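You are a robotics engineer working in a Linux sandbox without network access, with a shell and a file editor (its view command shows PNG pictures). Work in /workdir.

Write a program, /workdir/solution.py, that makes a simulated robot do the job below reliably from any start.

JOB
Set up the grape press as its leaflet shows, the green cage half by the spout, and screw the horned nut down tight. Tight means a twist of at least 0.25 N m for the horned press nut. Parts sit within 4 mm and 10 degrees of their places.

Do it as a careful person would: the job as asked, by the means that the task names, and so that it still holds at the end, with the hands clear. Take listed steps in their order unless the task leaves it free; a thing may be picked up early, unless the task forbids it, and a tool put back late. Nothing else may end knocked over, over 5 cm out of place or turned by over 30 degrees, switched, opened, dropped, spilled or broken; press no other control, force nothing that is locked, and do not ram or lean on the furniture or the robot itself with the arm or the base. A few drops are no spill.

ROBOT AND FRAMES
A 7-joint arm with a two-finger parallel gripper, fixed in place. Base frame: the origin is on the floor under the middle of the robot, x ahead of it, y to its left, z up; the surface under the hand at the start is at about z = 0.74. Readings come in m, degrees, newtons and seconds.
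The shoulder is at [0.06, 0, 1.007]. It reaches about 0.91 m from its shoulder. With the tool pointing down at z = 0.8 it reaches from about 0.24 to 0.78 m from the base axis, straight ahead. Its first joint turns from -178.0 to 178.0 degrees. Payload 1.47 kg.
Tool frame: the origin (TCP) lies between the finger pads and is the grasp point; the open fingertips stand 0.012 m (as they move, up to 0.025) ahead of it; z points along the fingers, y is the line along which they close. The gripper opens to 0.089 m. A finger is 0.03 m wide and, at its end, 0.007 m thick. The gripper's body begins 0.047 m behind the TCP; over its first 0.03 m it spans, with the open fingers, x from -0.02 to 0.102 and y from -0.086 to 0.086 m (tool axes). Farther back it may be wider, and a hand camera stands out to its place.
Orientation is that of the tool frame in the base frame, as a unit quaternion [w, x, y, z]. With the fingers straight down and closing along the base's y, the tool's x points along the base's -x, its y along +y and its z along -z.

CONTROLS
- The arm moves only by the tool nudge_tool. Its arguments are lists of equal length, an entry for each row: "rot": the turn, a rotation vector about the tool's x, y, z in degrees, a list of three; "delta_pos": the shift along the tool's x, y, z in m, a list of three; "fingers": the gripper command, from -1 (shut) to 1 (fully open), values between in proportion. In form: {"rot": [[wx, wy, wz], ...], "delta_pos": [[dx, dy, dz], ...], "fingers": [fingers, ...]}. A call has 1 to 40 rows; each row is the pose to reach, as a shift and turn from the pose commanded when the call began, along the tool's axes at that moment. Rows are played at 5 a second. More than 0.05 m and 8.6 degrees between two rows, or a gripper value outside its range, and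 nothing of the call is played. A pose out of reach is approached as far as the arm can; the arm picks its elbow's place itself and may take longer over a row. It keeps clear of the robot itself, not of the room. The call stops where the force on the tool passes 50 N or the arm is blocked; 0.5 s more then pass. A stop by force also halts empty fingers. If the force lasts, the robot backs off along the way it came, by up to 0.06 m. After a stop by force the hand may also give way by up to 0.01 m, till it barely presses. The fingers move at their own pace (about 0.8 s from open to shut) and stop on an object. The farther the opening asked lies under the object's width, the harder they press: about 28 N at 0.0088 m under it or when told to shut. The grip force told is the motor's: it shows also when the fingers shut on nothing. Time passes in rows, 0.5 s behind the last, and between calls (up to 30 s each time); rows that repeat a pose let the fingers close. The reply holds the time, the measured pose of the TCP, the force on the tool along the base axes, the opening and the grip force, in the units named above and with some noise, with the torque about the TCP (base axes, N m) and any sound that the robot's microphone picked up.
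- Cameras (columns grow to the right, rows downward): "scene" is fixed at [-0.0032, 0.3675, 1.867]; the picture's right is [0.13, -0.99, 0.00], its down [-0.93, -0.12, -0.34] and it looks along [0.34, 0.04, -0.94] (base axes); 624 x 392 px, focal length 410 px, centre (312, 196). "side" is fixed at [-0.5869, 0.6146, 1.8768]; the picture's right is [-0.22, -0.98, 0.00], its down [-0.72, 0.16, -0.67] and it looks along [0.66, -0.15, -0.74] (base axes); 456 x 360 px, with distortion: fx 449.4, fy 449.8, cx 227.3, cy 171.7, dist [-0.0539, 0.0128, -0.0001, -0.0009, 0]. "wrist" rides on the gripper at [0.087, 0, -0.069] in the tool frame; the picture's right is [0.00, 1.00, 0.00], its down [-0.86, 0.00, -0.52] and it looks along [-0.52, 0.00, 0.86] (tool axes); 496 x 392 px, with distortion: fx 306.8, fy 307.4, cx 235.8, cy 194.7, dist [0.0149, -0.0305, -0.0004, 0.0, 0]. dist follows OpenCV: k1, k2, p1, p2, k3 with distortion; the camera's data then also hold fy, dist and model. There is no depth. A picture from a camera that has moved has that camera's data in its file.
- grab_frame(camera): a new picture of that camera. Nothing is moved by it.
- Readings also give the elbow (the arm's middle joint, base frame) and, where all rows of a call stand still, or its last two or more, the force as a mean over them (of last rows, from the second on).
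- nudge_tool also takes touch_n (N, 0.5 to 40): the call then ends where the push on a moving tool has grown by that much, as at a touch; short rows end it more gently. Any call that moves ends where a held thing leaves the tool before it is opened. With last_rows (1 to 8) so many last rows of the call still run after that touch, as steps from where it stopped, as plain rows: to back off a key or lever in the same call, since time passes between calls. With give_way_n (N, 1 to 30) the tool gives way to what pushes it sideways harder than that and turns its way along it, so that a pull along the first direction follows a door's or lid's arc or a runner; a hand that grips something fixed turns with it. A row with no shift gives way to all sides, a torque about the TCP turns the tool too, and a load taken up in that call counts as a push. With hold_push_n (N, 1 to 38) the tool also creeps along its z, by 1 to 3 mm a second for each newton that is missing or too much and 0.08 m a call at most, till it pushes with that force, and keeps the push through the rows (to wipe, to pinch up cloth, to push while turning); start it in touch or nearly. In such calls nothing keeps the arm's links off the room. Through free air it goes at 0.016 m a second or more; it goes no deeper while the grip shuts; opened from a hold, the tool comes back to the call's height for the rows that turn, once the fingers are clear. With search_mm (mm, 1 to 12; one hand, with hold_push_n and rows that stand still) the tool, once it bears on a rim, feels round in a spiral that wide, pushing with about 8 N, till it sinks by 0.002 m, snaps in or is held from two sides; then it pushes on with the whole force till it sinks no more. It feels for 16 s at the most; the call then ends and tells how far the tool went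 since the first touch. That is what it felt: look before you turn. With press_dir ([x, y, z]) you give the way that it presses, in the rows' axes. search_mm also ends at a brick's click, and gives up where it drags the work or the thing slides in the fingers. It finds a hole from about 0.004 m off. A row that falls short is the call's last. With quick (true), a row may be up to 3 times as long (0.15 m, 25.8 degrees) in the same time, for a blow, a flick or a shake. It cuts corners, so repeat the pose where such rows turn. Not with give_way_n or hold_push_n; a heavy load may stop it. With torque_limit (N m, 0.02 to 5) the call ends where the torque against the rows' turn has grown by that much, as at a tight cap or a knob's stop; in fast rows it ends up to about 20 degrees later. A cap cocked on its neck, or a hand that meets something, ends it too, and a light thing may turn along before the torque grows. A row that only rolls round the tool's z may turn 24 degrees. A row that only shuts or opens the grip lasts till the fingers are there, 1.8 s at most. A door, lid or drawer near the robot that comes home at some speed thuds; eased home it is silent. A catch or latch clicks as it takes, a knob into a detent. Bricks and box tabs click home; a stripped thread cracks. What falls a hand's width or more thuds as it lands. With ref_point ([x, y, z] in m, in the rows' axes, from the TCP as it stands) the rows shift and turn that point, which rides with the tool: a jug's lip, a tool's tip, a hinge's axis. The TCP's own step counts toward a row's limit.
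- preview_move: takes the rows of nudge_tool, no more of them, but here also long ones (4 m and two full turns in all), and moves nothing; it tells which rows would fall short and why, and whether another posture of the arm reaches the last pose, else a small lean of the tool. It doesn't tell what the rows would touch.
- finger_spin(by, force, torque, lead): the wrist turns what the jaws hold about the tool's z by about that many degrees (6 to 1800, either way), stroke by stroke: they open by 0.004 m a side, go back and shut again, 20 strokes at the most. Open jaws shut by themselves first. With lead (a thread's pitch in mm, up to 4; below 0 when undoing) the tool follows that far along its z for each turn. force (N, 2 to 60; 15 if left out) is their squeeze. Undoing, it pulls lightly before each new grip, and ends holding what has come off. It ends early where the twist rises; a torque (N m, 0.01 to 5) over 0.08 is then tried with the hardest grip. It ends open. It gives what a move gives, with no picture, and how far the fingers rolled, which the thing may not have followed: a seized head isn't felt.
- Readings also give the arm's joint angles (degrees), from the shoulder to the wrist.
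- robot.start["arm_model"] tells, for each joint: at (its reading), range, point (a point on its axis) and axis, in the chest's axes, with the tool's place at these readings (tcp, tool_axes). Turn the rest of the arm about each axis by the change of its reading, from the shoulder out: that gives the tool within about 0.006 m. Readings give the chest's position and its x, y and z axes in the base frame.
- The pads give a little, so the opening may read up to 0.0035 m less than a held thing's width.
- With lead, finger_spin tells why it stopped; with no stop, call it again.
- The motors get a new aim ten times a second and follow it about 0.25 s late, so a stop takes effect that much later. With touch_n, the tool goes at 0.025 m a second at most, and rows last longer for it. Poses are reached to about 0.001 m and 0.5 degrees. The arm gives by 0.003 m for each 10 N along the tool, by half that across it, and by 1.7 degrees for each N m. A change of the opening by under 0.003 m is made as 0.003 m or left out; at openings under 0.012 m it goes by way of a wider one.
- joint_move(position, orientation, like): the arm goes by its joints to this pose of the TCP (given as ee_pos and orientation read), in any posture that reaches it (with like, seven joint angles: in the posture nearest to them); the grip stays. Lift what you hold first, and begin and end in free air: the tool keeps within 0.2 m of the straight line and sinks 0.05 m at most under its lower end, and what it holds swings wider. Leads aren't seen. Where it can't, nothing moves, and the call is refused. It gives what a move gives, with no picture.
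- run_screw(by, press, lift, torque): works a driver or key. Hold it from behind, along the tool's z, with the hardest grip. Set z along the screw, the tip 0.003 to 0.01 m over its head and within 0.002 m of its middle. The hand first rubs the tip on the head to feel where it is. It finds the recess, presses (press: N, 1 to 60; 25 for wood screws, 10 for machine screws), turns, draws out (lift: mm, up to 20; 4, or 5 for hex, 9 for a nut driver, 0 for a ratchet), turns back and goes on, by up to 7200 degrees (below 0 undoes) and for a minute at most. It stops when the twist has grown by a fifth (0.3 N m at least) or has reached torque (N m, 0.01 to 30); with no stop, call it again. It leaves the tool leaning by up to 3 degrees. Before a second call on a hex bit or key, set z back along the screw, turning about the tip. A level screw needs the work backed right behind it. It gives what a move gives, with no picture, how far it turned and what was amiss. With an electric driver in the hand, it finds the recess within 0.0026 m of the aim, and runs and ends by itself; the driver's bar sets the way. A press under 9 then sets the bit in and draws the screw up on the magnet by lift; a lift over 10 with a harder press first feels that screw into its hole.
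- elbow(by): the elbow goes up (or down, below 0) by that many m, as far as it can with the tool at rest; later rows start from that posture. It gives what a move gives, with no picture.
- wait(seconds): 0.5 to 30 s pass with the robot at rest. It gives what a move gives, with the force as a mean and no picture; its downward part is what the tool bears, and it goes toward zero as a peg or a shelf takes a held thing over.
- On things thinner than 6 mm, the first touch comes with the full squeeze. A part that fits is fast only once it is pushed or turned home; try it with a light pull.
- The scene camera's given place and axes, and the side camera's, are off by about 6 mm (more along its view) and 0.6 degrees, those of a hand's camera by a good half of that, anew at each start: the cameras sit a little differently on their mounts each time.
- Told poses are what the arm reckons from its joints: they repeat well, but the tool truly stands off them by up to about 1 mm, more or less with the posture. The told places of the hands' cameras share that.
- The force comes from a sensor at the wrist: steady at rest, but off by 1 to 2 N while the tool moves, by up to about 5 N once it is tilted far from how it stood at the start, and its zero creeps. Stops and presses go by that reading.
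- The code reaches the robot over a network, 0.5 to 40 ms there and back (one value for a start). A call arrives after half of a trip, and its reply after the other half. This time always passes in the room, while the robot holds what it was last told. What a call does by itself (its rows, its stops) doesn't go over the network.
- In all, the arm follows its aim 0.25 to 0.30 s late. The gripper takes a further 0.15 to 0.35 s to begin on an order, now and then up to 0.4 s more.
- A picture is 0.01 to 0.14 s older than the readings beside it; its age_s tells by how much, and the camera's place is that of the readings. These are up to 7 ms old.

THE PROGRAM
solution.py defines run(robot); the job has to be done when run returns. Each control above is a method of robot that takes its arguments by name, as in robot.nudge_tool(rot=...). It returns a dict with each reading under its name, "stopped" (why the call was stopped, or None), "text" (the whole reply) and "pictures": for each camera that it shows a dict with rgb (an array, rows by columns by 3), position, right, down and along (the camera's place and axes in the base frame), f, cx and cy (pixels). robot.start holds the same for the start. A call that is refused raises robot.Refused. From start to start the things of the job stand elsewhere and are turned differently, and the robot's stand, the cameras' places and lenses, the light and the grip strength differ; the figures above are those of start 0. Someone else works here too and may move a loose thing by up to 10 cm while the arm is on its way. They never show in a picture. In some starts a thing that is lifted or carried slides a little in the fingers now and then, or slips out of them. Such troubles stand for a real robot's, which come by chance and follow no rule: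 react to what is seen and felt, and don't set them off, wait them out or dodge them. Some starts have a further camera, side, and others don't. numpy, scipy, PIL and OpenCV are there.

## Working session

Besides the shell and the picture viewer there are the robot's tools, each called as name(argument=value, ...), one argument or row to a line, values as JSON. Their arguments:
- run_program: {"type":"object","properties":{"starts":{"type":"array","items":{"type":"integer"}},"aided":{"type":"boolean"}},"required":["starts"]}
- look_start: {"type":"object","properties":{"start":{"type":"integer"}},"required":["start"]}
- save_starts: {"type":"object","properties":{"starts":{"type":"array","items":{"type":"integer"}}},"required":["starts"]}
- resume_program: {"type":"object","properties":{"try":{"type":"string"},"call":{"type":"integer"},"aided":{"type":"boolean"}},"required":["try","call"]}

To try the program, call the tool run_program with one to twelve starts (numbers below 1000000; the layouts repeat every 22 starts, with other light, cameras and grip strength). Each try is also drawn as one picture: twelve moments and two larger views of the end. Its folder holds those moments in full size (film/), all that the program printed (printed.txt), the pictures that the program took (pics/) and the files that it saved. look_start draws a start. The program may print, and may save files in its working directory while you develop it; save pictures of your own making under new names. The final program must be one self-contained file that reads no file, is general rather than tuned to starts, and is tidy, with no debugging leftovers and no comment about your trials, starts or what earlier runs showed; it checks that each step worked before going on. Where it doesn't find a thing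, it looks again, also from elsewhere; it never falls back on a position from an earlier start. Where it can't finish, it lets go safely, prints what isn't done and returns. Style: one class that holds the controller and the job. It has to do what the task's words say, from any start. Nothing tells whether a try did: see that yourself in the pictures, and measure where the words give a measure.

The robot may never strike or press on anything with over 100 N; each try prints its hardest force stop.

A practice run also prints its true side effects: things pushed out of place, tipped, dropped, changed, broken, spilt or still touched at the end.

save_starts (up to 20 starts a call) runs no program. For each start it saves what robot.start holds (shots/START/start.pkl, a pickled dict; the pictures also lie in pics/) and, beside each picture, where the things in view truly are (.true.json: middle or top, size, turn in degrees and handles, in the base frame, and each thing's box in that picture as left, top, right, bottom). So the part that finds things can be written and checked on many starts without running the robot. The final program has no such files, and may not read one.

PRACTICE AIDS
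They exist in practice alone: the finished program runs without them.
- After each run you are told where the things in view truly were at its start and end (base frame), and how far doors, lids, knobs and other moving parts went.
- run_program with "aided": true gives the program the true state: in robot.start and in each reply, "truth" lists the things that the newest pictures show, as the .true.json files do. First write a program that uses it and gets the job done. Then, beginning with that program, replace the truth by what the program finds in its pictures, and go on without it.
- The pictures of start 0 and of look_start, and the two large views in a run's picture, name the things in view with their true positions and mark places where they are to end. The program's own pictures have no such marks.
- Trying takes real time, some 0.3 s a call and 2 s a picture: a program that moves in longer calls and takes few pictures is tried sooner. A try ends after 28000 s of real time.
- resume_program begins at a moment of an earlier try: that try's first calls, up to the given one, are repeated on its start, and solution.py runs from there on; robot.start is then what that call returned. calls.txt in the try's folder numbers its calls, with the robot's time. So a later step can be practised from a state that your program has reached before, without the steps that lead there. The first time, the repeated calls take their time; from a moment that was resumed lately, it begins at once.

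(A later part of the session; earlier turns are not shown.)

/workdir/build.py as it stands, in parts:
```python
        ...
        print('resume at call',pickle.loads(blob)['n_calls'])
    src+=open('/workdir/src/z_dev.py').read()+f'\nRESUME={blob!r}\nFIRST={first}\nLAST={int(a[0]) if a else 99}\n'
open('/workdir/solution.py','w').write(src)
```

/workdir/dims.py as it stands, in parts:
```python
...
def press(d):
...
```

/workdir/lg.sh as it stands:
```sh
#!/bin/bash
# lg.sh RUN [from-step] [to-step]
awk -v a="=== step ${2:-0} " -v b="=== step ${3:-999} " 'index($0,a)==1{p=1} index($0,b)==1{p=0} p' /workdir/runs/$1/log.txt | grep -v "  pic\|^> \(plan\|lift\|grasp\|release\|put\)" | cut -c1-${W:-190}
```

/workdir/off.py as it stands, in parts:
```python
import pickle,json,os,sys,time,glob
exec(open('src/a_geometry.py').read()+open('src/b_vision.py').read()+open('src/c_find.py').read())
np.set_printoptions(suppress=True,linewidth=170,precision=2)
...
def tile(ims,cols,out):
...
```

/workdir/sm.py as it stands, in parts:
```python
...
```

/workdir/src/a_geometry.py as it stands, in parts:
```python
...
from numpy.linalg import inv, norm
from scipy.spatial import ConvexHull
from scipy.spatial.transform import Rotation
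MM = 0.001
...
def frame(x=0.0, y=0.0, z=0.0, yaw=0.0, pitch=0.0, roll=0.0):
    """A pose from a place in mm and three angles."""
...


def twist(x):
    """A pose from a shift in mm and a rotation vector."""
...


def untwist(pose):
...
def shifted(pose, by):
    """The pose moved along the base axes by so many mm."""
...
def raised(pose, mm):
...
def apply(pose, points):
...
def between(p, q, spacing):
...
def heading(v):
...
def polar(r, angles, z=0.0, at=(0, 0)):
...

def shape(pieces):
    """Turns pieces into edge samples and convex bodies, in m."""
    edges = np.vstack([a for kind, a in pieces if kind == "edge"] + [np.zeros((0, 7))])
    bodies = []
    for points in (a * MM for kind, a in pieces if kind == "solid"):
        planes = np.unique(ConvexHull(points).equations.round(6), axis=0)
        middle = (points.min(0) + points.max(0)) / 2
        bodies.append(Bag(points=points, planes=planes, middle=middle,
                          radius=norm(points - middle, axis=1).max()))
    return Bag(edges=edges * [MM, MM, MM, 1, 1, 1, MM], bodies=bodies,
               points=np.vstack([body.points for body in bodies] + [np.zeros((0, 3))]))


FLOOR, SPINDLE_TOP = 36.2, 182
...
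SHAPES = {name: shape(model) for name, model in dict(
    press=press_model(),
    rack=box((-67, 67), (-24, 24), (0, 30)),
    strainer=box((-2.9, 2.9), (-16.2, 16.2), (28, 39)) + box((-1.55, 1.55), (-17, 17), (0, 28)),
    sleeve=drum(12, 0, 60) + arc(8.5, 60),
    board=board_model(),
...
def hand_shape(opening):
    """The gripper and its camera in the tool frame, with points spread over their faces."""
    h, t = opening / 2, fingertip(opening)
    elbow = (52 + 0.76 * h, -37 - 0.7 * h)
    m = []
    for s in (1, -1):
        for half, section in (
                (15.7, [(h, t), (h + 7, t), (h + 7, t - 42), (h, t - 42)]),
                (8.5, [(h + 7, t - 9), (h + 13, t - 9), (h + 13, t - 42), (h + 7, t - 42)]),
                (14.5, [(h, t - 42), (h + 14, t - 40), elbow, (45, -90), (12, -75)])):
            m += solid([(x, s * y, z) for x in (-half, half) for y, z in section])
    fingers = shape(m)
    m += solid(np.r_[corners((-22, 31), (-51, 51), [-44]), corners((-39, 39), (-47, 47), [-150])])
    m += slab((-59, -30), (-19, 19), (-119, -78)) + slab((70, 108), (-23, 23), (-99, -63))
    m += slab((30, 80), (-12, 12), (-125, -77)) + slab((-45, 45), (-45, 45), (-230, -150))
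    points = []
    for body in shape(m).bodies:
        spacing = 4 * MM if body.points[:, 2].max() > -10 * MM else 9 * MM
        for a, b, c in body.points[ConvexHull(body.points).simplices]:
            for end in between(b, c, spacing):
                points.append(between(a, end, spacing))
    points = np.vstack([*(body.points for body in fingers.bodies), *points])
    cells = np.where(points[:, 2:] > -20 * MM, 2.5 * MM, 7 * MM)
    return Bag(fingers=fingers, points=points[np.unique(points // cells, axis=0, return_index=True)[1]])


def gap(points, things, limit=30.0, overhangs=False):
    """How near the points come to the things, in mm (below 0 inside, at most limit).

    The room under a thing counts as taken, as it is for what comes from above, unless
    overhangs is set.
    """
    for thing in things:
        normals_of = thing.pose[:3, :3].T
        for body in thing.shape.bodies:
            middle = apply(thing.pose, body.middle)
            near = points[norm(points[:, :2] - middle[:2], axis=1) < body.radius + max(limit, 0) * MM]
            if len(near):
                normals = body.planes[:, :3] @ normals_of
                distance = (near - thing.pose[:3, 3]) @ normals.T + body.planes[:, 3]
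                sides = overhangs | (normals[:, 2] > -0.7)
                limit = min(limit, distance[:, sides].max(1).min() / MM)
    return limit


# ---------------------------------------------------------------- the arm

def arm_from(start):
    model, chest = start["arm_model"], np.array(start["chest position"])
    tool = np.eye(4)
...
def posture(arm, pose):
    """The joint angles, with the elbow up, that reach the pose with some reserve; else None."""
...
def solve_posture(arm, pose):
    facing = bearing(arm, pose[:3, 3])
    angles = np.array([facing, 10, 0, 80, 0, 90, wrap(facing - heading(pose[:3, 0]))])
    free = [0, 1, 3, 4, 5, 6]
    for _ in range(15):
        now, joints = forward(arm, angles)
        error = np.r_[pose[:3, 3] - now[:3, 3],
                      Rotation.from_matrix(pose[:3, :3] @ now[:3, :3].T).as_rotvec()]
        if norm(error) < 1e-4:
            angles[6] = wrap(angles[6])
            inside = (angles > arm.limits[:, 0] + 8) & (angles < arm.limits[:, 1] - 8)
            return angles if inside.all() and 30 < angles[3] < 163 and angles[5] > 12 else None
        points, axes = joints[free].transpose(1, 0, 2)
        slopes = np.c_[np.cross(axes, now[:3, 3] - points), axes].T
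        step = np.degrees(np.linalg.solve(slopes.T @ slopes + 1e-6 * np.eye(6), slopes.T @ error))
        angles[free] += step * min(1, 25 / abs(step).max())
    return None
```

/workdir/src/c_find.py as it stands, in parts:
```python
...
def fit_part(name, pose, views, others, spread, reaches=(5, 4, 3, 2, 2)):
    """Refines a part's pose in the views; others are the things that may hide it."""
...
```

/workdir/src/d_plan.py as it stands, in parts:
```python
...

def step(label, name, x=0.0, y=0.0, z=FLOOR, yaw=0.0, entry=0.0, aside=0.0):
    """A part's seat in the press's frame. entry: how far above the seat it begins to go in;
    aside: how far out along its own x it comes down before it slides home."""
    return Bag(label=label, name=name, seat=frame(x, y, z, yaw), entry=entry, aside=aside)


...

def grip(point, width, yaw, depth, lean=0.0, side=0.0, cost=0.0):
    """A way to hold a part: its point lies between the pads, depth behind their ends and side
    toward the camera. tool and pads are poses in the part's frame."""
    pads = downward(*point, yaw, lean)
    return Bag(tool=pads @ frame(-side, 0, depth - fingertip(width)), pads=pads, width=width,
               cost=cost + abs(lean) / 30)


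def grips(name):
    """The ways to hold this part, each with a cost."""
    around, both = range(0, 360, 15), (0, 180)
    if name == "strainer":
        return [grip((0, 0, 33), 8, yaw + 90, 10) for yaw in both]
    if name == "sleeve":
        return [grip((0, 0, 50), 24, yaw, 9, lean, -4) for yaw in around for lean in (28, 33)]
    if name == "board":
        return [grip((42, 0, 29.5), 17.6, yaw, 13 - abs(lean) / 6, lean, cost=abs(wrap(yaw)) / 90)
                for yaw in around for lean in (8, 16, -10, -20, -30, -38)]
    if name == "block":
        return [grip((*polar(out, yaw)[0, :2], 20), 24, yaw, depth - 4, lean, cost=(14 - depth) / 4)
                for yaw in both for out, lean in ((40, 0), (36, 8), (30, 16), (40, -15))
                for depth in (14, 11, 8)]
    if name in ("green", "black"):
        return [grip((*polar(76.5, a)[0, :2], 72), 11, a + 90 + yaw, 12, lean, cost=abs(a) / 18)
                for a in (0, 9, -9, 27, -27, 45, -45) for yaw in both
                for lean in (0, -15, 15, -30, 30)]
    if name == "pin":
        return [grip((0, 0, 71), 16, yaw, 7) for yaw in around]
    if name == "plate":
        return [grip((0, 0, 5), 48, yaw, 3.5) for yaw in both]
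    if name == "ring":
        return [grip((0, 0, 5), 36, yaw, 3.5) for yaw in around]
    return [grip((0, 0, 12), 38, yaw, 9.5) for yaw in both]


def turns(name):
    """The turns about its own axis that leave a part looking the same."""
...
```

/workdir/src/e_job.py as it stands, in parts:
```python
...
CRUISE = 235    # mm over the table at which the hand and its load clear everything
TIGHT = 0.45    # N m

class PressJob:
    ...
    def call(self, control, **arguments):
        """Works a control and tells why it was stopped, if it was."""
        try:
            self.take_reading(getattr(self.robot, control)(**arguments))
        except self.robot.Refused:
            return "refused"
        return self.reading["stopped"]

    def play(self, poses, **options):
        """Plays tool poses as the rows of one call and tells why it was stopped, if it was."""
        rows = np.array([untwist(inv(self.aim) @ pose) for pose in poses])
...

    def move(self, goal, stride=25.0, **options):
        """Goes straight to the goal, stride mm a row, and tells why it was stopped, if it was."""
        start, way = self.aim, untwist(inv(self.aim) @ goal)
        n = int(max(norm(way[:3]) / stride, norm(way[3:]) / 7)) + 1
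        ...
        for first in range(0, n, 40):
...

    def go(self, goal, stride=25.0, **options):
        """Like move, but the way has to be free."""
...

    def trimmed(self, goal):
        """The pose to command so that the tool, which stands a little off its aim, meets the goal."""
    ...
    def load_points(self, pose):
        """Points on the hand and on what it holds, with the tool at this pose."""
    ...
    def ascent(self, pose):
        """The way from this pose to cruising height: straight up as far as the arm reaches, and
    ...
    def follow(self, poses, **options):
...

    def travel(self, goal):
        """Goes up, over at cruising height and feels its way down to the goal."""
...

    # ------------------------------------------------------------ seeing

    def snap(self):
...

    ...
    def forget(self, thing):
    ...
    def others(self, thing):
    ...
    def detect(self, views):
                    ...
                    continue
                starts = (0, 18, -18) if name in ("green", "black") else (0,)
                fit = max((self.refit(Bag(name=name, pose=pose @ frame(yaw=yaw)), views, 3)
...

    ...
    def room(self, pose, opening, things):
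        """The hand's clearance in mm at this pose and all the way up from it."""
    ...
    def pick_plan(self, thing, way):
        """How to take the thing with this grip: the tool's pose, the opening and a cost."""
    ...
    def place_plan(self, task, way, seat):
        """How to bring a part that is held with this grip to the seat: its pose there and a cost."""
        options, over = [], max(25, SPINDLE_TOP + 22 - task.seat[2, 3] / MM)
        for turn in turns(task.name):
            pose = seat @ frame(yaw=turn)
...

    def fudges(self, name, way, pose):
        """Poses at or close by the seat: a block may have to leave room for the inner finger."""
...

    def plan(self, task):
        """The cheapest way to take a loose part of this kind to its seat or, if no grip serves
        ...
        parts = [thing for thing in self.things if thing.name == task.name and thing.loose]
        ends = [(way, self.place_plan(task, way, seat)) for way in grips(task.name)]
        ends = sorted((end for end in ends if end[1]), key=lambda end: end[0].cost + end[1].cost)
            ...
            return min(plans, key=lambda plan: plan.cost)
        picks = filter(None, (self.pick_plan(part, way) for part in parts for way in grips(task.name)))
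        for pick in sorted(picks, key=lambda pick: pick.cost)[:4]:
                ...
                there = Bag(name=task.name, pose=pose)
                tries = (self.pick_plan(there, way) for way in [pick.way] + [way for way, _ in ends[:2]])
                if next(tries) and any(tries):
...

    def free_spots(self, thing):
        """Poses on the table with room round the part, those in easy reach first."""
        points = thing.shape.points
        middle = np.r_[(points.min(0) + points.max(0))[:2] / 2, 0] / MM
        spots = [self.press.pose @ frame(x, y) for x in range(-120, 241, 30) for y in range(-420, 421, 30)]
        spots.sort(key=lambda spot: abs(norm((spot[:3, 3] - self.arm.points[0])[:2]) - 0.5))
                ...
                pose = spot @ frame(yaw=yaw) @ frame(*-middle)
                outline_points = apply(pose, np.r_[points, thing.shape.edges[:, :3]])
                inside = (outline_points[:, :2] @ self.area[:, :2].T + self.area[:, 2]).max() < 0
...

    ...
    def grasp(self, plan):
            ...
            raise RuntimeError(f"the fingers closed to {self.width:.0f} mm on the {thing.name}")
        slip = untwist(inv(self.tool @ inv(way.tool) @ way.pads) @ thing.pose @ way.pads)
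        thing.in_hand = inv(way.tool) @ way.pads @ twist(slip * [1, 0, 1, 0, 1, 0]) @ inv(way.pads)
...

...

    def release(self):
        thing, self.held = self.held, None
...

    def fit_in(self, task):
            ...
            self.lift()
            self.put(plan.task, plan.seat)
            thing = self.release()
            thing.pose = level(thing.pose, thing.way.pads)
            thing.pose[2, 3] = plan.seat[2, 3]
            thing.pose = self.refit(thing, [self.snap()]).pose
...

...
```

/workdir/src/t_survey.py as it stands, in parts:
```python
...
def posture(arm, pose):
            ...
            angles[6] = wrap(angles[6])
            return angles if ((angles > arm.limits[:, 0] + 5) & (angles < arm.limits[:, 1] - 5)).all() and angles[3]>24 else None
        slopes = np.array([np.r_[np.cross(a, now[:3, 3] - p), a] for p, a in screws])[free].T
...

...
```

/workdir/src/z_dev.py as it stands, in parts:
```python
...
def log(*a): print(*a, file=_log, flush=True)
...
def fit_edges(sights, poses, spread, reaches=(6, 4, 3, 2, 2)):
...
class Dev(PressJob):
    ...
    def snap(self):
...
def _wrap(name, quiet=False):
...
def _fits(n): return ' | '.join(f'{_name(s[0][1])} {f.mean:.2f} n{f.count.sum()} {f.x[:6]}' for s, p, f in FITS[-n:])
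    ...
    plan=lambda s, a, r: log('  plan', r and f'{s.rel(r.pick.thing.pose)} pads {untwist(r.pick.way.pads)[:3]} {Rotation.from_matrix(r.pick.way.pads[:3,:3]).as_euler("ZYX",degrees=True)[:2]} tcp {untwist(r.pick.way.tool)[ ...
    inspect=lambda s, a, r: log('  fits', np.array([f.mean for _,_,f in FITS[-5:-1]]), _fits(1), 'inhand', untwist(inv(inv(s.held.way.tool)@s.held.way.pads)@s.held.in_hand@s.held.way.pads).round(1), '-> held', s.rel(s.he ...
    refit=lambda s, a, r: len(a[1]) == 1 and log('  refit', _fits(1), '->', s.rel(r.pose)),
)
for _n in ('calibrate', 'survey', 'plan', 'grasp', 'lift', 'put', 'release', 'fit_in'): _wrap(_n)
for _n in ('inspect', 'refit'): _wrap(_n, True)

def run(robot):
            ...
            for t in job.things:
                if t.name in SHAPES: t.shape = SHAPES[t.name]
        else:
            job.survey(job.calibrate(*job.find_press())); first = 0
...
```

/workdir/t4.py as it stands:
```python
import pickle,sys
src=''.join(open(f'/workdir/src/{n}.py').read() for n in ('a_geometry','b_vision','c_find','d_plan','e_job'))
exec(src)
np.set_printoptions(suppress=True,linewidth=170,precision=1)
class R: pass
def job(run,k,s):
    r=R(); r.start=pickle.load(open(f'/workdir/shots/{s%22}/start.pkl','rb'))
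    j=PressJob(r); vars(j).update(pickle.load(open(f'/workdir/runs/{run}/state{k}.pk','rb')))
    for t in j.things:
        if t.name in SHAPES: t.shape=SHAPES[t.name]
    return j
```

run_program(
  starts=[1,2,3,4],
)

```text
start 1: the program ran to its end; ended at 638 s after 326 calls; force stops 0; side effects: none; picture: runs/020_start1/film.png
truly, at the start (base frame, m): black-banded cage half middle [0.27, 0.638, 0.781], turned -44.0 degrees; green-banded cage half middle [0.151, 0.603, 0.781], turned -45.0 degrees; half-moon board middle [0.552, 0.379, 0.756], turned -10.0 degrees; half-moon board middle [0.704, 0.241, 0.756], turned -37.0 degrees; press block middle [0.414, 0.315, 0.752], turned 40.0 degrees; press block middle [0.463, 0.271, 0.752], turned 36.0 degrees; press block middle [0.51, 0.207, 0.752], turned 37.0 degrees; press block middle [0.587, 0.201, 0.752], turned 55.0 degrees; press block middle [0.626, 0.161, 0.752], turned 38.0 degrees; press block middle [0.635, 0.048, 0.752], turned 47.0 degrees; spindle sleeve middle [0.335, 0.222, 0.77], turned -33.0 degrees; red pressure plate middle [0.115, 0.5, 0.75], turned -65.0 degrees; brass thrust ring middle [0.227, 0.448, 0.744], turned -74.0 degrees; cage pin middle [0.428, 0.144, 0.779], turned -45.0 degrees; cage pin middle [0.459, 0.114, 0.779], turned -45.0 degrees; brass spout strainer middle [0.495, 0.078, 0.775], turned 45.0 degrees
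truly, at the end (base frame, m): black-banded cage half middle [0.27, 0.638, 0.781], turned -44.0 degrees; green-banded cage half middle [0.151, 0.603, 0.781], turned -45.0 degrees; half-moon board middle [0.4, 0.471, 0.793], turned -45.0 degrees; half-moon board middle [0.351, 0.421, 0.793], turned 135.0 degrees; press block middle [0.414, 0.315, 0.752], turned 40.0 degrees; press block middle [0.394, 0.465, 0.826], turned 135.0 degrees; press block middle [0.354, 0.466, 0.802], turned 41.0 degrees; press block middle [0.396, 0.426, 0.802], turned 41.0 degrees; press block middle [0.355, 0.428, 0.826], turned 135.0 degrees; press block middle [0.356, 0.465, 0.85], turned 45.0 degrees; spindle sleeve middle [0.375, 0.446, 0.806], turned -33.0 degrees; red pressure plate middle [0.115, 0.5, 0.75], turned -65.0 degrees; brass thrust ring middle [0.227, 0.448, 0.744], turned -74.0 degrees; cage pin middle [0.428, 0.144, 0.779], turned -45.0 degrees; cage pin middle [0.459, 0.114, 0.779], turned -45.0 degrees; brass spout strainer middle [0.292, 0.363, 0.795], turned -45.0 degrees
failed: no way was found to take the block to its place

start 2: the program ran to its end; ended at 255 s after 118 calls; force stops 0; side effects: none; picture: runs/020_start2/film.png
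truly, at the start (base frame, m): black-banded cage half middle [0.309, 0.763, 0.781], turned -73.0 degrees; green-banded cage half middle [0.157, 0.641, 0.781], turned -56.0 degrees; half-moon board middle [0.535, 0.421, 0.756], turned -38.0 degrees; half-moon board middle [0.697, 0.213, 0.756], turned -56.0 degrees; press block middle [0.424, 0.3, 0.752], turned 59.0 degrees; press block middle [0.477, 0.244, 0.752], turned 43.0 degrees; press block middle [0.552, 0.235, 0.752], turned 49.0 degrees; press block middle [0.572, 0.179, 0.752], turned 51.0 degrees; press block middle [0.592, 0.124, 0.752], turned 55.0 degrees; press block middle [0.616, 0.04, 0.752], turned 39.0 degrees; spindle sleeve middle [0.295, 0.22, 0.77], turned -67.0 degrees; red pressure plate middle [0.113, 0.505, 0.75], turned -54.0 degrees; brass thrust ring middle [0.222, 0.399, 0.744], turned -75.0 degrees; cage pin middle [0.428, 0.144, 0.779], turned -45.0 degrees; cage pin middle [0.459, 0.114, 0.779], turned -45.0 degrees; brass spout strainer middle [0.495, 0.078, 0.775], turned 45.0 degrees
truly, at the end (base frame, m): black-banded cage half middle [0.309, 0.763, 0.781], turned -73.0 degrees; green-banded cage half middle [0.157, 0.641, 0.781], turned -56.0 degrees; half-moon board middle [0.535, 0.421, 0.756], turned -38.0 degrees; half-moon board middle [0.744, 0.148, 0.756], turned -54.0 degrees; press block middle [0.424, 0.3, 0.752], turned 59.0 degrees; press block middle [0.477, 0.244, 0.752], turned 43.0 degrees; press block middle [0.552, 0.235, 0.752], turned 49.0 degrees; press block middle [0.572, 0.179, 0.752], turned 51.0 degrees; press block middle [0.592, 0.124, 0.752], turned 55.0 degrees; press block middle [0.616, 0.04, 0.752], turned 39.0 degrees; spindle sleeve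 middle [0.375, 0.446, 0.806], turned -67.0 degrees; red pressure plate middle [0.113, 0.505, 0.75], turned -54.0 degrees; brass thrust ring middle [0.222, 0.399, 0.744], turned -75.0 degrees; cage pin middle [0.428, 0.144, 0.779], turned -45.0 degrees; cage pin middle [0.459, 0.114, 0.779], turned -45.0 degrees; brass spout strainer middle [0.291, 0.363, 0.796], turned -45.0 degrees
failed: the fingers closed to 0 mm on the board

start 3: the program ran to its end; ended at 628 s after 322 calls; force stops 0; side effects: none; picture: runs/020_start3/film.png
truly, at the start (base frame, m): black-banded cage half middle [0.216, 0.715, 0.781], turned -34.0 degrees; green-banded cage half middle [0.178, 0.548, 0.781], turned -52.0 degrees; half-moon board middle [0.534, 0.42, 0.756], turned -60.0 degrees; half-moon board middle [0.713, 0.317, 0.756], turned -25.0 degrees; press block middle [0.432, 0.317, 0.752], turned 50.0 degrees; press block middle [0.443, 0.252, 0.752], turned 33.0 degrees; press block middle [0.537, 0.258, 0.752], turned 38.0 degrees; press block middle [0.549, 0.171, 0.752], turned 34.0 degrees; press block middle [0.584, 0.122, 0.752], turned 43.0 degrees; press block middle [0.637, 0.067, 0.752], turned 46.0 degrees; spindle sleeve middle [0.348, 0.214, 0.77], turned -61.0 degrees; red pressure plate middle [0.096, 0.461, 0.75], turned -54.0 degrees; brass thrust ring middle [0.227, 0.316, 0.744], turned -51.0 degrees; cage pin middle [0.428, 0.144, 0.779], turned -45.0 degrees; cage pin middle [0.459, 0.114, 0.779], turned -45.0 degrees; brass spout strainer middle [0.495, 0.078, 0.775], turned 45.0 degrees
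truly, at the end (base frame, m): black-banded cage half middle [0.216, 0.715, 0.781], turned -34.0 degrees; green-banded cage half middle [0.178, 0.548, 0.781], turned -52.0 degrees; half-moon board middle [0.399, 0.471, 0.793], turned -45.0 degrees; half-moon board middle [0.351, 0.422, 0.793], turned 135.0 degrees; press block middle [0.432, 0.317, 0.752], turned 50.0 degrees; press block middle [0.357, 0.465, 0.85], turned 45.0 degrees; press block middle [0.356, 0.427, 0.826], turned 135.0 degrees; press block middle [0.396, 0.426, 0.802], turned -138.0 degrees; press block middle [0.394, 0.465, 0.826], turned -45.0 degrees; press block middle [0.354, 0.466, 0.802], turned 49.0 degrees; spindle sleeve middle [0.376, 0.445, 0.806], turned -45.0 degrees; red pressure plate middle [0.096, 0.461, 0.75], turned -54.0 degrees; brass thrust ring middle [0.227, 0.316, 0.744], turned -51.0 degrees; cage pin middle [0.428, 0.144, 0.779], turned -45.0 degrees; cage pin middle [0.459, 0.114, 0.779], turned -45.0 degrees; brass spout strainer middle [0.29, 0.362, 0.795], turned 135.0 degrees
failed: no way was found to take the block to its place

start 4: the program ran to its end; ended at 888 s after 446 calls; force stops 0; side effects: none; picture: runs/020_start4/film.png
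truly, at the start (base frame, m): black-banded cage half middle [0.211, 0.709, 0.781], turned -48.0 degrees; green-banded cage half middle [0.149, 0.586, 0.781], turned -40.0 degrees; half-moon board middle [0.586, 0.363, 0.756], turned -34.0 degrees; half-moon board middle [0.72, 0.196, 0.756], turned -59.0 degrees; press block middle [0.421, 0.312, 0.752], turned 66.0 degrees; press block middle [0.474, 0.25, 0.752], turned 27.0 degrees; press block middle [0.549, 0.223, 0.752], turned 45.0 degrees; press block middle [0.564, 0.179, 0.752], turned 48.0 degrees; press block middle [0.593, 0.13, 0.752], turned 61.0 degrees; press block middle [0.596, 0.021, 0.752], turned 50.0 degrees; spindle sleeve middle [0.356, 0.253, 0.77], turned -57.0 degrees; red pressure plate middle [0.062, 0.473, 0.75], turned -50.0 degrees; brass thrust ring middle [0.204, 0.321, 0.744], turned -13.0 degrees; cage pin middle [0.428, 0.144, 0.779], turned -45.0 degrees; cage pin middle [0.459, 0.114, 0.779], turned -45.0 degrees; brass spout strainer middle [0.495, 0.078, 0.775], turned 45.0 degrees
truly, at the end (base frame, m): black-banded cage half middle [0.401, 0.472, 0.817], turned 135.0 degrees; green-banded cage half middle [0.349, 0.419, 0.817], turned -45.0 degrees; half-moon board middle [0.399, 0.471, 0.793], turned -45.0 degrees; half-moon board middle [0.35, 0.421, 0.793], turned 134.0 degrees; press block middle [0.355, 0.427, 0.826], turned -45.0 degrees; press block middle [0.355, 0.465, 0.802], turned -139.0 degrees; press block middle [0.394, 0.427, 0.85], turned 45.0 degrees; press block middle [0.356, 0.465, 0.85], turned -135.0 degrees; press block middle [0.393, 0.465, 0.826], turned -45.0 degrees; press block middle [0.396, 0.424, 0.802], turned 41.0 degrees; spindle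 sleeve middle [0.376, 0.445, 0.806], turned -42.0 degrees; red pressure plate middle [0.062, 0.473, 0.75], turned -50.0 degrees; brass thrust ring middle [0.204, 0.321, 0.744], turned -13.0 degrees; cage pin middle [0.443, 0.377, 0.833], turned 149.0 degrees; cage pin middle [0.459, 0.114, 0.779], turned -45.0 degrees; brass spout strainer middle [0.292, 0.363, 0.796], turned -45.0 degrees
failed: no way was found to take the pin to its place
```

```bash
cd /workdir; python3 sm.py 020
```

```text
020_start1 last step 9 | s9 ! plan: no way was found to take the block to its place
020_start2 last step 2 | s2 ! grasp: the fingers closed to 0 mm on the board
020_start3 last step 9 | s9 ! plan: no way was found to take the block to its place
020_start4 last step 13 | s4 slide [-0.3, 0.0, 3.6, 0.1, -0.9, -0.3]; s13 ! plan: no way was found to take the pin to its place
```

```bash
cd /workdir && ./lg.sh 020_start2 2; ls runs/020_start2/*.jpg | tail -1; python3 - <<'E'
import cv2,glob
f=sorted(glob.glob('/workdir/runs/020_start2/p*.jpg'))[-1]
cv2.imwrite('/workdir/v/a.png',cv2.resize(cv2.imread(f),None,fx=.7,fy=.7,interpolation=cv2.INTER_AREA))
E
```

```text
=== step 2 after call 107
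> fit_in back board
  plan [-29.7 385.2 -0.1|168.6 0.0 0.0] pads [42.   0.  29.5] [60. 16.] tcp 43.7 open 31.6 cost 3.7 seat [0.0 0.0 36.2|180.0 0.0 0.0]
  refit board 0.74 n212 [ 0.15  0.17 -0.16  0.    0.    0.12] -> [-29.9 385.0 -0.2|168.7 0.0 0.0]
  118 nudge4 t255.0 [-74.0 390.6 43.4|-131.5 15.9 -179.9] F[0.0, 0.0, 0.0] w0.0 
! grasp: the fingers closed to 0 mm on the board
! fit_in: the fingers closed to 0 mm on the board
runs/020_start2/p025.jpg
```

View /workdir/v/a.png

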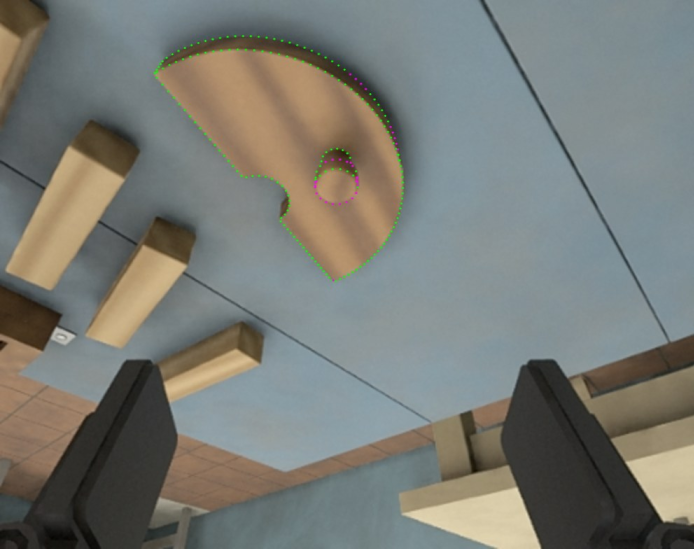

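```bash
cd /workdir && python3 - <<'E'
s=open('src/a_geometry.py').read()
s=s.replace("arm.limits[:, 0] + 8) & (angles < arm.limits[:, 1] - 8)","arm.limits[:, 0] + 5) & (angles < arm.limits[:, 1] - 5)")
s=s.replace('''

# ---------------------------------------------------------------- the arm
''','''

def relief(things, middle, cell=3 * MM, size=440):
    """Gives a function that tells the height of what stands under points, or within 6 mm of them."""
    low = middle[:2] - cell * size / 2
    heights = np.full((size, size), middle[2], np.float32)
    for thing, body in ((thing, body) for thing in things for body in thing.shape.bodies):
        points, mask = apply(thing.pose, body.points), np.zeros((size, size), np.uint8)
        rim = ((points[:, :2] - low) / cell)[:, ::-1].round().astype(np.int32)
        i, j = np.nonzero(cv2.fillConvexPoly(mask, cv2.convexHull(rim), 1))
        normals = body.planes[:, :3] @ thing.pose[:3, :3].T
        up = normals[:, 2] > 0.2
        under = np.c_[np.c_[i, j] * cell + low, np.zeros(len(i))] - thing.pose[:3, 3]
        tops = -(under @ normals[up].T + body.planes[up, 3]) / normals[up, 2]
        heights[i, j] = np.maximum(heights[i, j], tops.min(1, initial=points[:, 2].max()))
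    heights = cv2.dilate(heights, cv2.getStructuringElement(cv2.MORPH_ELLIPSE, (5, 5)))

    def height(points):
        cells = np.clip(((points[..., :2] - low) / cell).round().astype(int), 0, size - 1)
        return heights[cells[..., 0], cells[..., 1]]

    return height


# ---------------------------------------------------------------- the arm
''')
s=s.replace('''    return Bag(edges=edges * [MM, MM, MM, 1, 1, 1, MM], bodies=bodies,
               points=np.vstack([body.points for body in bodies] + [np.zeros((0, 3))]))''','''    edges = edges * [MM, MM, MM, 1, 1, 1, MM]
    points = np.vstack([body.points for body in bodies] + [edges[:, :3]])
    return Bag(edges=edges, bodies=bodies, points=points, middle=(points.min(0) + points.max(0)) / 2)''')
open('src/a_geometry.py','w').write(s)

s=open('src/d_plan.py').read()
old=s[s.index('def step('):s.index('def grip(')]
new='''def step(label, name, x=0.0, y=0.0, z=FLOOR, yaw=0.0, entry=0.0, lobby=(0, 0, 12)):
    """A part's seat in the press's frame. entry: how far above the seat it begins to go in;
    lobby: from where it comes to that point (x leads away from the spindle)."""
    away = heading((x, y)) if x or y else yaw
    return Bag(label=label, name=name, seat=frame(x, y, z, yaw), entry=entry,
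               lobby=apply(frame(yaw=away), lobby) + (0, 0, entry))


BOARD_TOP = FLOOR + 14
PLATE_SEAT = BOARD_TOP + 3 * 24
NUT_SEAT = PLATE_SEAT + 29
STEPS = [
    step("strainer in the spout", "strainer", x=118.05, entry=15),
    step("sleeve on the spindle", "sleeve", entry=SPINDLE_TOP - FLOOR),
    step("back board", "board", yaw=180, lobby=(14, 0, 24)),
    step("front board", "board", lobby=(14, 0, 24)),
    *[step(f"block of layer {layer + 1}", "block", *polar(27, side + 90 * layer)[0, :2],
           z=BOARD_TOP + 24 * layer, yaw=90 * layer, lobby=(10, 0, 14))
      for layer in range(3) for side in (90, 270)],
    step("black cage half", "black", yaw=180, lobby=(8, 0, 28)),
    step("green cage half", "green", lobby=(12, 0, 28)),
    step("first pin", "pin", y=96, z=FLOOR + 18.4, entry=46.6),
    step("second pin", "pin", y=-96, z=FLOOR + 18.4, entry=46.6),
    step("pressure plate", "plate", z=PLATE_SEAT, yaw=90, entry=SPINDLE_TOP - PLATE_SEAT),
    step("thrust ring", "ring", z=PLATE_SEAT + 20, entry=SPINDLE_TOP - PLATE_SEAT - 20),
    step("horned nut", "nut", z=SPINDLE_TOP),
]


'''
s=s.replace(old,new)
s=s.replace("grip((0, 0, 33), 8, yaw + 90, 10)","grip((0, 0, 33), 8, yaw + 90, 15)")
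old=s[s.index('    if name == "block":'):s.index('    if name in ("green"')]
new='''    if name == "block":
        return [grip((*polar(out, yaw)[0, :2], 20), 24, yaw, depth - 4, lean, cost=(19 - depth) / 5)
                for yaw in both for depth in (19, 14, 11, 8)
                for out, lean in ((40, 0), (35, 8), (29, 16), (40, -15), (-40, 0), (0, 0), (0, -20))]
'''
s=s.replace(old,new)
s=s.replace("[grip((0, 0, 71), 16, yaw, 7) for yaw in around]","[grip((0, 0, 71), 16, yaw, 17, side=side) for yaw in around for side in (5, -5)]")
open('src/d_plan.py','w').write(s)

s=open('src/e_job.py').read()
s=s.replace('''            return "refused"
''','''            return "refused"
        if self.held and self.width < self.held.way.width - 5:
            self.aim = self.tool
            raise RuntimeError(f"the {self.held.name} slipped out of the fingers")
''')
old=s[s.index('    def move(self'):s.index('    def go(self')]
new='''    def glide(self, goals, stride=25.0, **options):
        """Goes straight from goal to goal, stride mm a row, and tells why it was stopped, if it was."""
        poses = []
        for start, goal in zip([self.aim, *goals], goals):
            way = untwist(inv(start) @ goal)
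            n = int(max(norm(way[:3]) / stride, norm(way[3:]) / 7)) + 1
            poses += [start @ twist(way * (k + 1) / n) for k in range(n)]
        for first in range(0, len(poses), 40):
            stopped = self.play(poses[first:first + 40], **options)
            if stopped:
                return stopped
        return None

    def move(self, goal, stride=25.0, **options):
        return self.glide([goal], stride, **options)

'''
s=s.replace(old,new)
s=s.replace('''    # ------------------------------------------------------------ seeing
''','''    def low_ways(self, goal):
        """Curved ways for the held part to the tool pose goal, each as low as the things under
        it allow. The lowest and shortest come first: there a part that slips does least harm."""
        ends = [posture(self.arm, pose) for pose in (self.aim, goal)]
        if any(angles is None for angles in ends):
            return
        ends[0][6] += 360 * round((self.reading["joint angles"][6] - ends[0][6]) / 360)
        yaw = (ends[1] - ends[0]) @ [1, 0, 0, 0, 0, 0, -1]
        rest = untwist(frame(yaw=-yaw) @ goal @ inv(self.aim))[3:]
        middle = apply(self.held.in_hand, self.held.shape.middle)
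        first, last = apply(self.aim, middle), apply(goal, middle)
        n = int(max(norm(last - first) / (14 * MM), (abs(yaw) + norm(rest)) / 4.5)) + 6
        t = np.linspace(0, 1, n)[:, None]
        points = self.load_points(np.eye(4))
        points = points[apply(self.aim, points)[:, 2] < self.aim[2, 3] + 0.18] - middle
        points = points[np.unique(points // (6 * MM), axis=0, return_index=True)[1]]
        height = relief(self.things, self.press.pose[:3, 3])
        bends = np.r_[[(0, 0, 0)], polar(0.15, range(0, 360, 45))]
        options = []
        for turning in (t, np.minimum(1, t / 0.7)):
            turns_by = np.array([frame(yaw=yaw * k) @ twist(np.r_[0, 0, 0, rest * k]) @ self.aim
                                 for k in turning[:, 0]])[:, :3, :3]
            cloud = (turns_by @ points.T).transpose(0, 2, 1).astype(np.float32)
            for bend, last_bend in ((a, b) for a in bends for b in bends):
                way = first + (last - first) * t + 3 * t * (1 - t) * ((1 - t) * bend + t * last_bend)
                floor = (height(cloud + way[:, None]) - cloud[..., 2]).max(1)
                way[:, 2] = maximum_filter1d(floor, 3) + LEEWAY * MM
                unknown = (way[:, :2] @ self.area[:, :2].T + self.area[:, 2]).max(1) > 0.01
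                risk = way[:, 2] + cloud[..., 2].min(1) - self.table + 0.04 + unknown
                options.append((norm(np.gradient(way, axis=0), axis=1) @ risk, way, turns_by))
        for _, way, turns_by in sorted(options, key=lambda option: option[0])[:25]:
            poses = np.tile(np.eye(4), (n, 1, 1))
            poses[:, :3, :3], poses[:, :3, 3] = turns_by, way - turns_by @ middle
            yield list(poses)

    def carry(self, goal):
        """Takes the held part to the tool pose goal, low and slowly where the arm can."""
        for poses in self.low_ways(goal):
            if all(posture(self.arm, pose) is not None for pose in poses[::-2]):
                poses[-1][2, 3] = max(poses[-1][2, 3], goal[2, 3])
                stopped = self.glide(poses, 22)
                if stopped:
                    raise RuntimeError(f"the {self.held.name} did not get to its place ({stopped})")
                return
        self.travel(self.ascent(goal)[0])

    # ------------------------------------------------------------ seeing
''')
s=s.replace("TIGHT = 0.45","LEEWAY = 16     # mm that a carried part keeps over what is under it\nTIGHT = 0.45")
s=s.replace('''        points = thing.shape.points
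        middle = np.r_[(points.min(0) + points.max(0))[:2] / 2, 0] / MM
''','''        middle = thing.shape.middle * (1, 1, 0) / MM
''').replace("apply(pose, np.r_[points, thing.shape.edges[:, :3]])","apply(pose, thing.shape.points)")
old=s[s.index('        slip = untwist(inv(self.tool @ inv(way.tool)'):s.index('    def release(self')]
new='''        view, pads = self.snap(), self.tool @ inv(way.tool) @ way.pads
        slip = untwist(inv(pads) @ thing.pose @ way.pads) * [1, 0, 1, 0, 1, 0]
        fit = fit_part(thing.name, pads @ twist(slip) @ inv(way.pads), [view], self.others(thing),
                       [1.5, 1.5, 0.2, 0.3, 0.3, 1.0])
        if fit.mean < 0.25:
            raise RuntimeError(f"the {thing.name} does not lie in the fingers as it should")
        thing.in_hand, thing.way = inv(view.tool) @ fit.pose, way
        self.held = thing
        self.forget(thing)

    def lift(self):
        """Lifts the held part, sliding it out first if it lies under the basin's rim."""
        self.go(raised(self.aim, 3), 1.5)
        points = apply(self.tool @ self.held.in_hand, self.held.shape.points)
        if points[:, 2].min() < self.table + 0.01 and gap(points, [self.press]) < 2:
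            for way in (polar(r, a)[0] for r in range(4, 60, 4) for a in range(0, 360, 20)):
                if gap(points + way * MM, self.things) > 3:
                    self.go(shifted(self.aim, way), 3, touch_n=6)
                    break
        self.go(raised(self.aim, 35 if self.held.name in ("pin", "strainer") else 12), 6)

    def inspect(self):
        """Finds the held part and the press in one picture; gives the press's pose as seen."""
        thing, view = self.held, self.snap()
        back, pads = inv(view.pose), thing.way.pads
        covers = [(other.shape, back @ other.pose) for other in self.things]
        fits = []
        for slid in (0, 2.5, 5, 8, 11):
            held = raised(view.tool @ thing.in_hand @ pads, -slid)
            fit = fit_edges([(view, thing.shape, covers)], lambda x: [back @ held @ twist(x) @ inv(pads)],
                            [0.5, 0.3, 1.5, 0.5, 1.5, 0.5], (6, 4, 3, 2, 2))
            fits.append((fit.mean - 0.05 * bool(slid), held @ twist(fit.x) @ inv(pads)))
        thing.pose = max(fits, key=lambda fit: fit[0])[1]
        thing.in_hand = inv(view.tool) @ thing.pose
        return fit_part("press", self.press.pose, [view], self.others(self.press) + [thing],
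                        [0.7, 0.7, 0.4, 0, 0, 0], (3, 2, 2)).pose

    def put(self, task, seat):
        """Brings the held part over its seat, lines it up by sight and sets it in."""
        thing = self.held
        local = inv(self.press.pose) @ seat
        lobby = shifted(seat, self.press.pose[:3, :3] @ task.lobby)
        self.carry(lobby @ inv(thing.in_hand))
        self.follow([lobby @ inv(thing.in_hand)], touch_n=6)
        seat = self.inspect() @ local
        goal = seat @ inv(thing.in_hand)
        self.go(self.trimmed(raised(goal, task.lobby[2])), 3, touch_n=6)
        self.go(self.trimmed(raised(goal, task.entry + 4)), 2, touch_n=6)
        goal = self.trimmed(goal)
        if task.name == "nut":
            self.move(raised(goal, -8), 0.7, touch_n=3)
            return
        if task.entry:
            self.move(raised(goal, task.entry - 6), 0.7, touch_n=5)
            self.move(raised(goal, 5), 3, touch_n=8)
        self.move(raised(goal, -3), 0.6, touch_n=3)
        self.inspect()
        if thing.pose[2, 3] - seat[2, 3] > 2.5 * MM:
            raise RuntimeError(f"the {thing.name} did not go down to its seat")

'''
s=s.replace(old,new)
s=s.replace('''            self.put(plan.task, plan.seat)
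''','''            self.put(plan.task, plan.seat)
            if task.name == "nut":
                return
''')
open('src/e_job.py','w').write(s)
s=open('src/a_geometry.py').read()
s=s.replace("from scipy.spatial import ConvexHull","from scipy.ndimage import maximum_filter1d\nfrom scipy.spatial import ConvexHull")
open('src/a_geometry.py','w').write(s)
s=open('src/z_dev.py').read()
s=s.replace("FITS[-5:-1]","FITS[-6:-1]")
s=s.replace("    refit=lambda","    grasp=lambda s, a, r: log('  grasp', _fits(1)),\n    carry=lambda s, a, r: None,\n    refit=lambda")
s=s.replace("for _n in ('inspect', 'refit'): _wrap(_n, True)","""for _n in ('inspect', 'refit', 'carry'): _wrap(_n, True)
def _glide(self, goals, *a, **k):
    if len(goals) > 1:
        P = np.array([(inv(self.press.pose) @ g @ self.held.in_hand)[:3, 3] / MM for g in goals]) if self.held else np.zeros((1, 3))
        log('  way', len(goals), ' '.join('%d,%d,%d' % tuple(p) for p in P[np.linspace(0, len(P) - 1, 8).astype(int)]))
    return PressJob.glide(self, goals, *a, **k)
Dev.glide = _glide""")
s=s.replace('''                if t.name in SHAPES: t.shape = SHAPES[t.name]''','''                if t.name in SHAPES: t.shape = SHAPES[t.name]
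            if job.held: job.held.shape = SHAPES[job.held.name]''')
open('src/z_dev.py','w').write(s)
E
python3 - <<'E'
exec(open('/workdir/t4.py').read())
import time
j=job('020_start4',0,4); j.reading=dict(j.reading)
for k,task in enumerate(STEPS):
    t=time.time(); p=j.plan(task); t1=time.time()-t
    th=p.pick.thing; j.forget(th); th.in_hand=inv(p.pick.way.tool); th.way=p.pick.way; j.held=th; j.width=th.way.width
    j.aim=j.tool=raised(p.pick.pose,35 if th.name in('pin','strainer') else 15); j.reading['joint angles']=posture(j.arm,j.aim)
    goal=shifted(p.seat,j.press.pose[:3,:3]@p.task.lobby)@p.pick.way.tool
    t=time.time(); n=0
    for poses in j.low_ways(goal):
        n+=1
        if all(posture(j.arm, pose) is not None for pose in poses[::-2]): break
    P=np.array([(inv(j.press.pose)@g@th.in_hand)[:3,3]/MM for g in poses])
    print(k,th.name,f'{t1:.1f}s {time.time()-t:.1f}s cost {getattr(p,"cost",-1):.1f} try {n} n{len(P)}',' '.join('%d,%d,%d' % tuple(p) for p in P[np.linspace(0, len(P) - 1, 8).astype(int)]))
    th.pose=p.seat; th.loose=False; j.things.append(th); j.held=None
E
```

```text
0 strainer 0.3s 0.5s cost 4.7 try 1 n66 174,345,46 120,297,22 93,249,40 87,201,40 94,148,40 107,100,16 117,53,49 118,0,67
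1 sleeve 10.4s 0.2s cost 3.2 try 1 n24 149,123,15 129,106,15 110,90,24 90,74,67 64,53,90 45,37,114 25,21,197 0,0,197
2 board 2.4s 0.2s cost 3.5 try 1 n21 -57,213,15 -55,195,15 -61,175,15 -70,158,67 -76,139,67 -73,110,67 -54,66,67 -13,0,67
3 board 1.8s 1.7s cost 4.9 try 25 n73 -34,412,15 32,376,40 69,334,40 82,279,46 80,201,46 72,122,67 54,64,91 14,0,100
4 block 6.7s 0.3s cost 7.2 try 1 n37 142,456,15 117,439,15 85,387,40 51,313,40 19,229,40 -3,148,40 -12,81,67 0,38,86
5 block 7.8s 0.4s cost 7.3 try 1 n43 67,376,40 57,325,40 48,284,40 38,245,40 28,202,40 19,145,51 9,67,126 0,-38,198
6 block 11.2s 0.5s cost 3.4 try 1 n61 61,127,67 3,110,67 -32,91,90 -43,74,90 -42,55,90 -35,38,90 -30,19,90 -36,0,90
7 block 9.5s 0.2s cost 3.2 try 1 n30 67,207,15 101,206,15 122,179,15 132,135,15 129,85,80 114,38,91 87,6,91 37,0,90
8 block 8.3s 0.4s cost 2.7 try 1 n45 54,321,40 -3,267,40 -42,206,40 -63,143,67 -68,73,114 -58,22,114 -36,-15,114 0,-37,115
9 block 4.3s 0.2s cost 2.2 try 1 n24 33,279,15 29,248,15 24,216,15 20,184,15 14,142,62 10,110,67 5,79,114 0,37,117
10 black 1.8s 0.4s cost 2.4 try 3 n46 -106,-299,15 -102,-276,15 -94,-238,15 -80,-176,75 -70,-113,138 -61,-40,115 -47,-11,67 -8,0,67
11 green 2.0s 0.2s cost 2.4 try 1 n24 23,-262,15 28,-272,15 43,-257,15 61,-224,15 79,-161,67 81,-107,91 67,-56,91 12,0,91
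12 pin 15.8s 0.3s cost 2.5 try 1 n43 175,250,46 149,228,46 124,206,16 99,184,16 74,162,16 49,140,16 24,118,63 0,95,117
13 pin 13.4s 0.3s cost 2.4 try 1 n36 173,293,46 201,232,46 208,163,16 195,93,16 166,26,16 122,-31,67 66,-73,80 0,-96,117
14 plate 0.2s 0.4s cost 4.2 try 1 n47 201,-240,15 206,-240,15 191,-218,15 163,-186,15 121,-138,15 81,-93,132 36,-42,196 0,0,188
15 ring 7.7s 0.2s cost 4.1 try 1 n25 209,-32,15 183,-28,45 156,-24,67 122,-18,109 95,-14,134 61,-9,145 34,-5,197 0,0,197
16 nut 0.2s 0.3s cost 2.0 try 1 n38 179,-380,15 187,-361,15 176,-323,15 152,-271,15 111,-198,15 73,-132,68 36,-68,147 0,0,197
```

```bash
cd /workdir && python3 - <<'E'
s=open('src/a_geometry.py').read()
s=s.replace('''    points = np.vstack([body.points for body in bodies] + [edges[:, :3]])
''','''    points = thinned(np.vstack([edges[:, :3], *(surface(body, 9 * MM) for body in bodies)]), 3 * MM)
''')
s=s.replace('''def shape(pieces):
    """Turns pieces into edge samples and convex bodies, in m."""''','''def surface(body, spacing):
    """Points spread over the faces of a convex body."""
    faces = body.points[ConvexHull(body.points).simplices]
    return np.vstack([between(a, end, spacing) for a, b, c in faces for end in between(b, c, spacing)])


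def thinned(points, cell):
    return points[np.sort(np.unique(points // cell, axis=0, return_index=True)[1])]


def shape(pieces):
    """Turns pieces into edge samples, convex bodies and points all over them, in m."""''')
old=s[s.index('    points = []\n    for body in shape(m).bodies'):s.index('def gap(')]
new='''    tips = [body.points for body in fingers.bodies] + [surface(body, 4 * MM) for body in fingers.bodies]
    points = np.vstack([*tips, shape(m).points])
    return Bag(fingers=fingers, points=thinned(points, np.where(points[:, 2:] > -20 * MM, 2.5, 7) * MM))


'''
s=s.replace(old,new)
open('src/a_geometry.py','w').write(s)
s=open('src/e_job.py').read()
s=s.replace('''        points = points[apply(self.aim, points)[:, 2] < self.aim[2, 3] + 0.18] - middle
        points = points[np.unique(points // (6 * MM), axis=0, return_index=True)[1]]
''','''        points = thinned(points[points[:, 2] > -0.17] - middle, 7 * MM)
''')
s=s.replace("for turning in (t, np.minimum(1, t / 0.7)):","for turning in (t, np.minimum(1, t / 0.7), np.maximum(0, t - 0.3) / 0.7):")
s=s.replace('''        for _, way, turns_by in sorted(options, key=lambda option: option[0])[:25]:''','''        for _, way, turns_by in sorted(options, key=lambda option: option[0]):''')
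s=s.replace("for pose in poses[::-2]):","for pose in poses[::3]):")
old=s[s.index('        for turn in turns(task.name):'):s.index('    def fudges')]
new='''        for pose in (seat @ frame(yaw=turn) for turn in turns(task.name)):
            angles = posture(self.arm, pose @ way.tool)
            if angles is not None and posture(self.arm, raised(pose, over) @ way.tool) is not None:
                options += [Bag(pose=fudge, cost=norm(untwist(inv(pose) @ fudge)) / 3 + abs(angles[6]) / 200)
                            for fudge in self.fudges(task.name, way, pose)]
        best = None
        for option in sorted(options, key=lambda option: option.cost):
            if best and option.cost + 1 >= best.cost:
                break
            clear = self.room(option.pose @ way.tool, way.width + 4, self.things)
            option.cost += 6 / max(clear, 0.1)
            if clear >= 0.5 and (not best or option.cost < best.cost):
                best = option
        return best

'''
s=s.replace(old,new)
old=s[s.index('        ends = [(way, self.place_plan'):s.index('        picks = filter(None, (self.pick_plan(part, way) for part in parts for')]
new='''        ends, best = [], None
        for way in sorted(grips(task.name), key=lambda way: way.cost):
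            if best and way.cost + 2.3 >= best.cost:
                break
            place = self.place_plan(task, way, seat)
            if place:
                ends.append((way.cost + place.cost, way))
                for pick in filter(None, (self.pick_plan(part, way) for part in parts)):
                    cost = pick.cost + place.cost + norm(pick.pose[:3, 3] - seat[:3, 3]) * 4 * (len(parts) > 1)
                    if not best or cost < best.cost:
                        best = Bag(pick=pick, task=task, seat=place.pose, cost=cost)
        if best:
            return best
        ends = [way for _, way in sorted(ends, key=lambda end: end[0])]
'''
s=s.replace(old,new)
s=s.replace("for way in [pick.way] + [way for way, _ in ends[:2]])","for way in [pick.way] + ends[:2])")
open('src/e_job.py','w').write(s)
E
cat > t5.py <<'E'
exec(open('/workdir/t4.py').read())
import time
run=sys.argv[1]; j=job(run,0,int(run.split('start')[1])); j.reading=dict(j.reading); T0=time.time()
k=0
while k<len(STEPS):
    task=STEPS[k]
    t=time.time(); p=j.plan(task); t1=time.time()-t
    th=p.pick.thing; j.forget(th); th.in_hand=inv(p.pick.way.tool); th.way=p.pick.way; j.held=th; j.width=th.way.width
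    j.aim=j.tool=raised(p.pick.pose,35 if th.name in('pin','strainer') else 15); j.reading['joint angles']=posture(j.arm,j.aim)
    goal=shifted(p.seat,j.press.pose[:3,:3]@p.task.lobby)@p.pick.way.tool
    t=time.time(); n=0
    for poses in j.low_ways(goal):
        n+=1
        if all(posture(j.arm, pose) is not None for pose in poses[::3]): break
    P=np.array([(inv(j.press.pose)@g@th.in_hand)[:3,3]/MM for g in poses])
    print(k,th.name,f'{t1:.0f}s {time.time()-t:.0f}s cost {getattr(p,"cost",-1):.1f} try {n} n{len(P)} maxz {P[:,2].max():.0f}',Rotation.from_matrix(th.way.pads[:3,:3]).as_euler("ZYX",degrees=True)[:2].round(),end=' ; ')
    th.pose=p.seat; th.loose=p.task is not task; j.things.append(th); j.held=None
    k+=p.task is task
print(time.time()-T0)
E
python3 t5.py 020_start4 & python3 t5.py 020_start1 > v/o.txt; wait; cat v/o.txt
```

```text
0 strainer 0s 1s cost 4.7 try 1 n66 maxz 67 [90.  0.] ; 1 sleeve 5s 0s cost 3.3 try 1 n24 maxz 198 [ 0. 28.] ; 2 board 2s 0s cost 4.4 try 1 n21 maxz 112 [60. 16.] ; 3 board 2s 5s cost 4.9 try 243 n73 maxz 198 [-90. -38.] ; 4 block 7s 0s cost 7.8 try 1 n40 maxz 87 [180.   0.] ; 5 block 7s 0s cost 8.3 try 1 n24 maxz 141 [0. 0.] ; 6 block 10s 1s cost 5.1 try 1 n62 maxz 90 [180.   8.] ; 7 block 9s 0s cost 5.0 try 1 n39 maxz 126 [0. 8.] ; 8 block 4s 0s cost 4.1 try 1 n45 maxz 116 [180.   0.] ; 9 block 0s 0s cost 2.2 try 1 n24 maxz 118 [0. 0.] ; 10 black 0s 1s cost 2.4 try 3 n46 maxz 138 [90.  0.] ; 11 green 0s 0s cost 2.4 try 1 n24 maxz 91 [-90.   0.] ; 12 pin 11s 0s cost 3.4 try 1 n36 maxz 117 [90.  0.] ; 13 pin 8s 0s cost 2.4 try 1 n36 maxz 117 [15.  0.] ; 14 plate 0s 0s cost 4.2 try 1 n47 maxz 198 [180.   0.] ; 15 ring 8s 0s cost 4.1 try 1 n25 maxz 198 [45.  0.] ; 16 nut 0s 0s cost 2.0 try 1 n38 maxz 195 [0. 0.] ; 85.29525589942932
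0 strainer 0s 1s cost 4.9 try 1 n67 maxz 67 [90.  0.] ; 1 sleeve 5s 0s cost 3.3 try 1 n26 maxz 198 [30. 28.] ; 2 board 2s 0s cost 3.9 try 1 n18 maxz 112 [ 0. 16.] ; 3 board 1s 0s cost 3.8 try 1 n47 maxz 112 [60. 16.] ; 4 block 6s 0s cost 7.9 try 1 n17 maxz 87 [0. 0.] ; 5 block 7s 0s cost 8.5 try 1 n28 maxz 198 [0. 0.] ; 6 block 8s 0s cost 4.7 try 1 n30 maxz 90 [0. 8.] ; 7 block 6s 1s cost 4.7 try 1 n67 maxz 126 [180.   8.] ; 8 block 3s 0s cost 4.2 try 1 n43 maxz 198 [0. 0.] ; 9 block 2s 0s cost 4.4 try 1 n16 maxz 118 [0. 0.] ; 10 black 0s 1s cost 2.4 try 4 n45 maxz 138 [90.  0.] ; 11 green 0s 0s cost 2.4 try 1 n25 maxz 91 [-90.   0.] ; 12 pin 11s 0s cost 3.4 try 1 n36 maxz 117 [90.  0.] ; 13 pin 9s 0s cost 2.4 try 1 n37 maxz 117 [105.   0.] ; 14 plate 0s 0s cost 4.2 try 1 n28 maxz 198 [0. 0.] ; 15 ring 8s 0s cost 4.1 try 1 n39 maxz 198 [-150.    0.] ; 16 nut 0s 0s cost 2.0 try 1 n39 maxz 195 [0. 0.] ; 76.15339183807373
```

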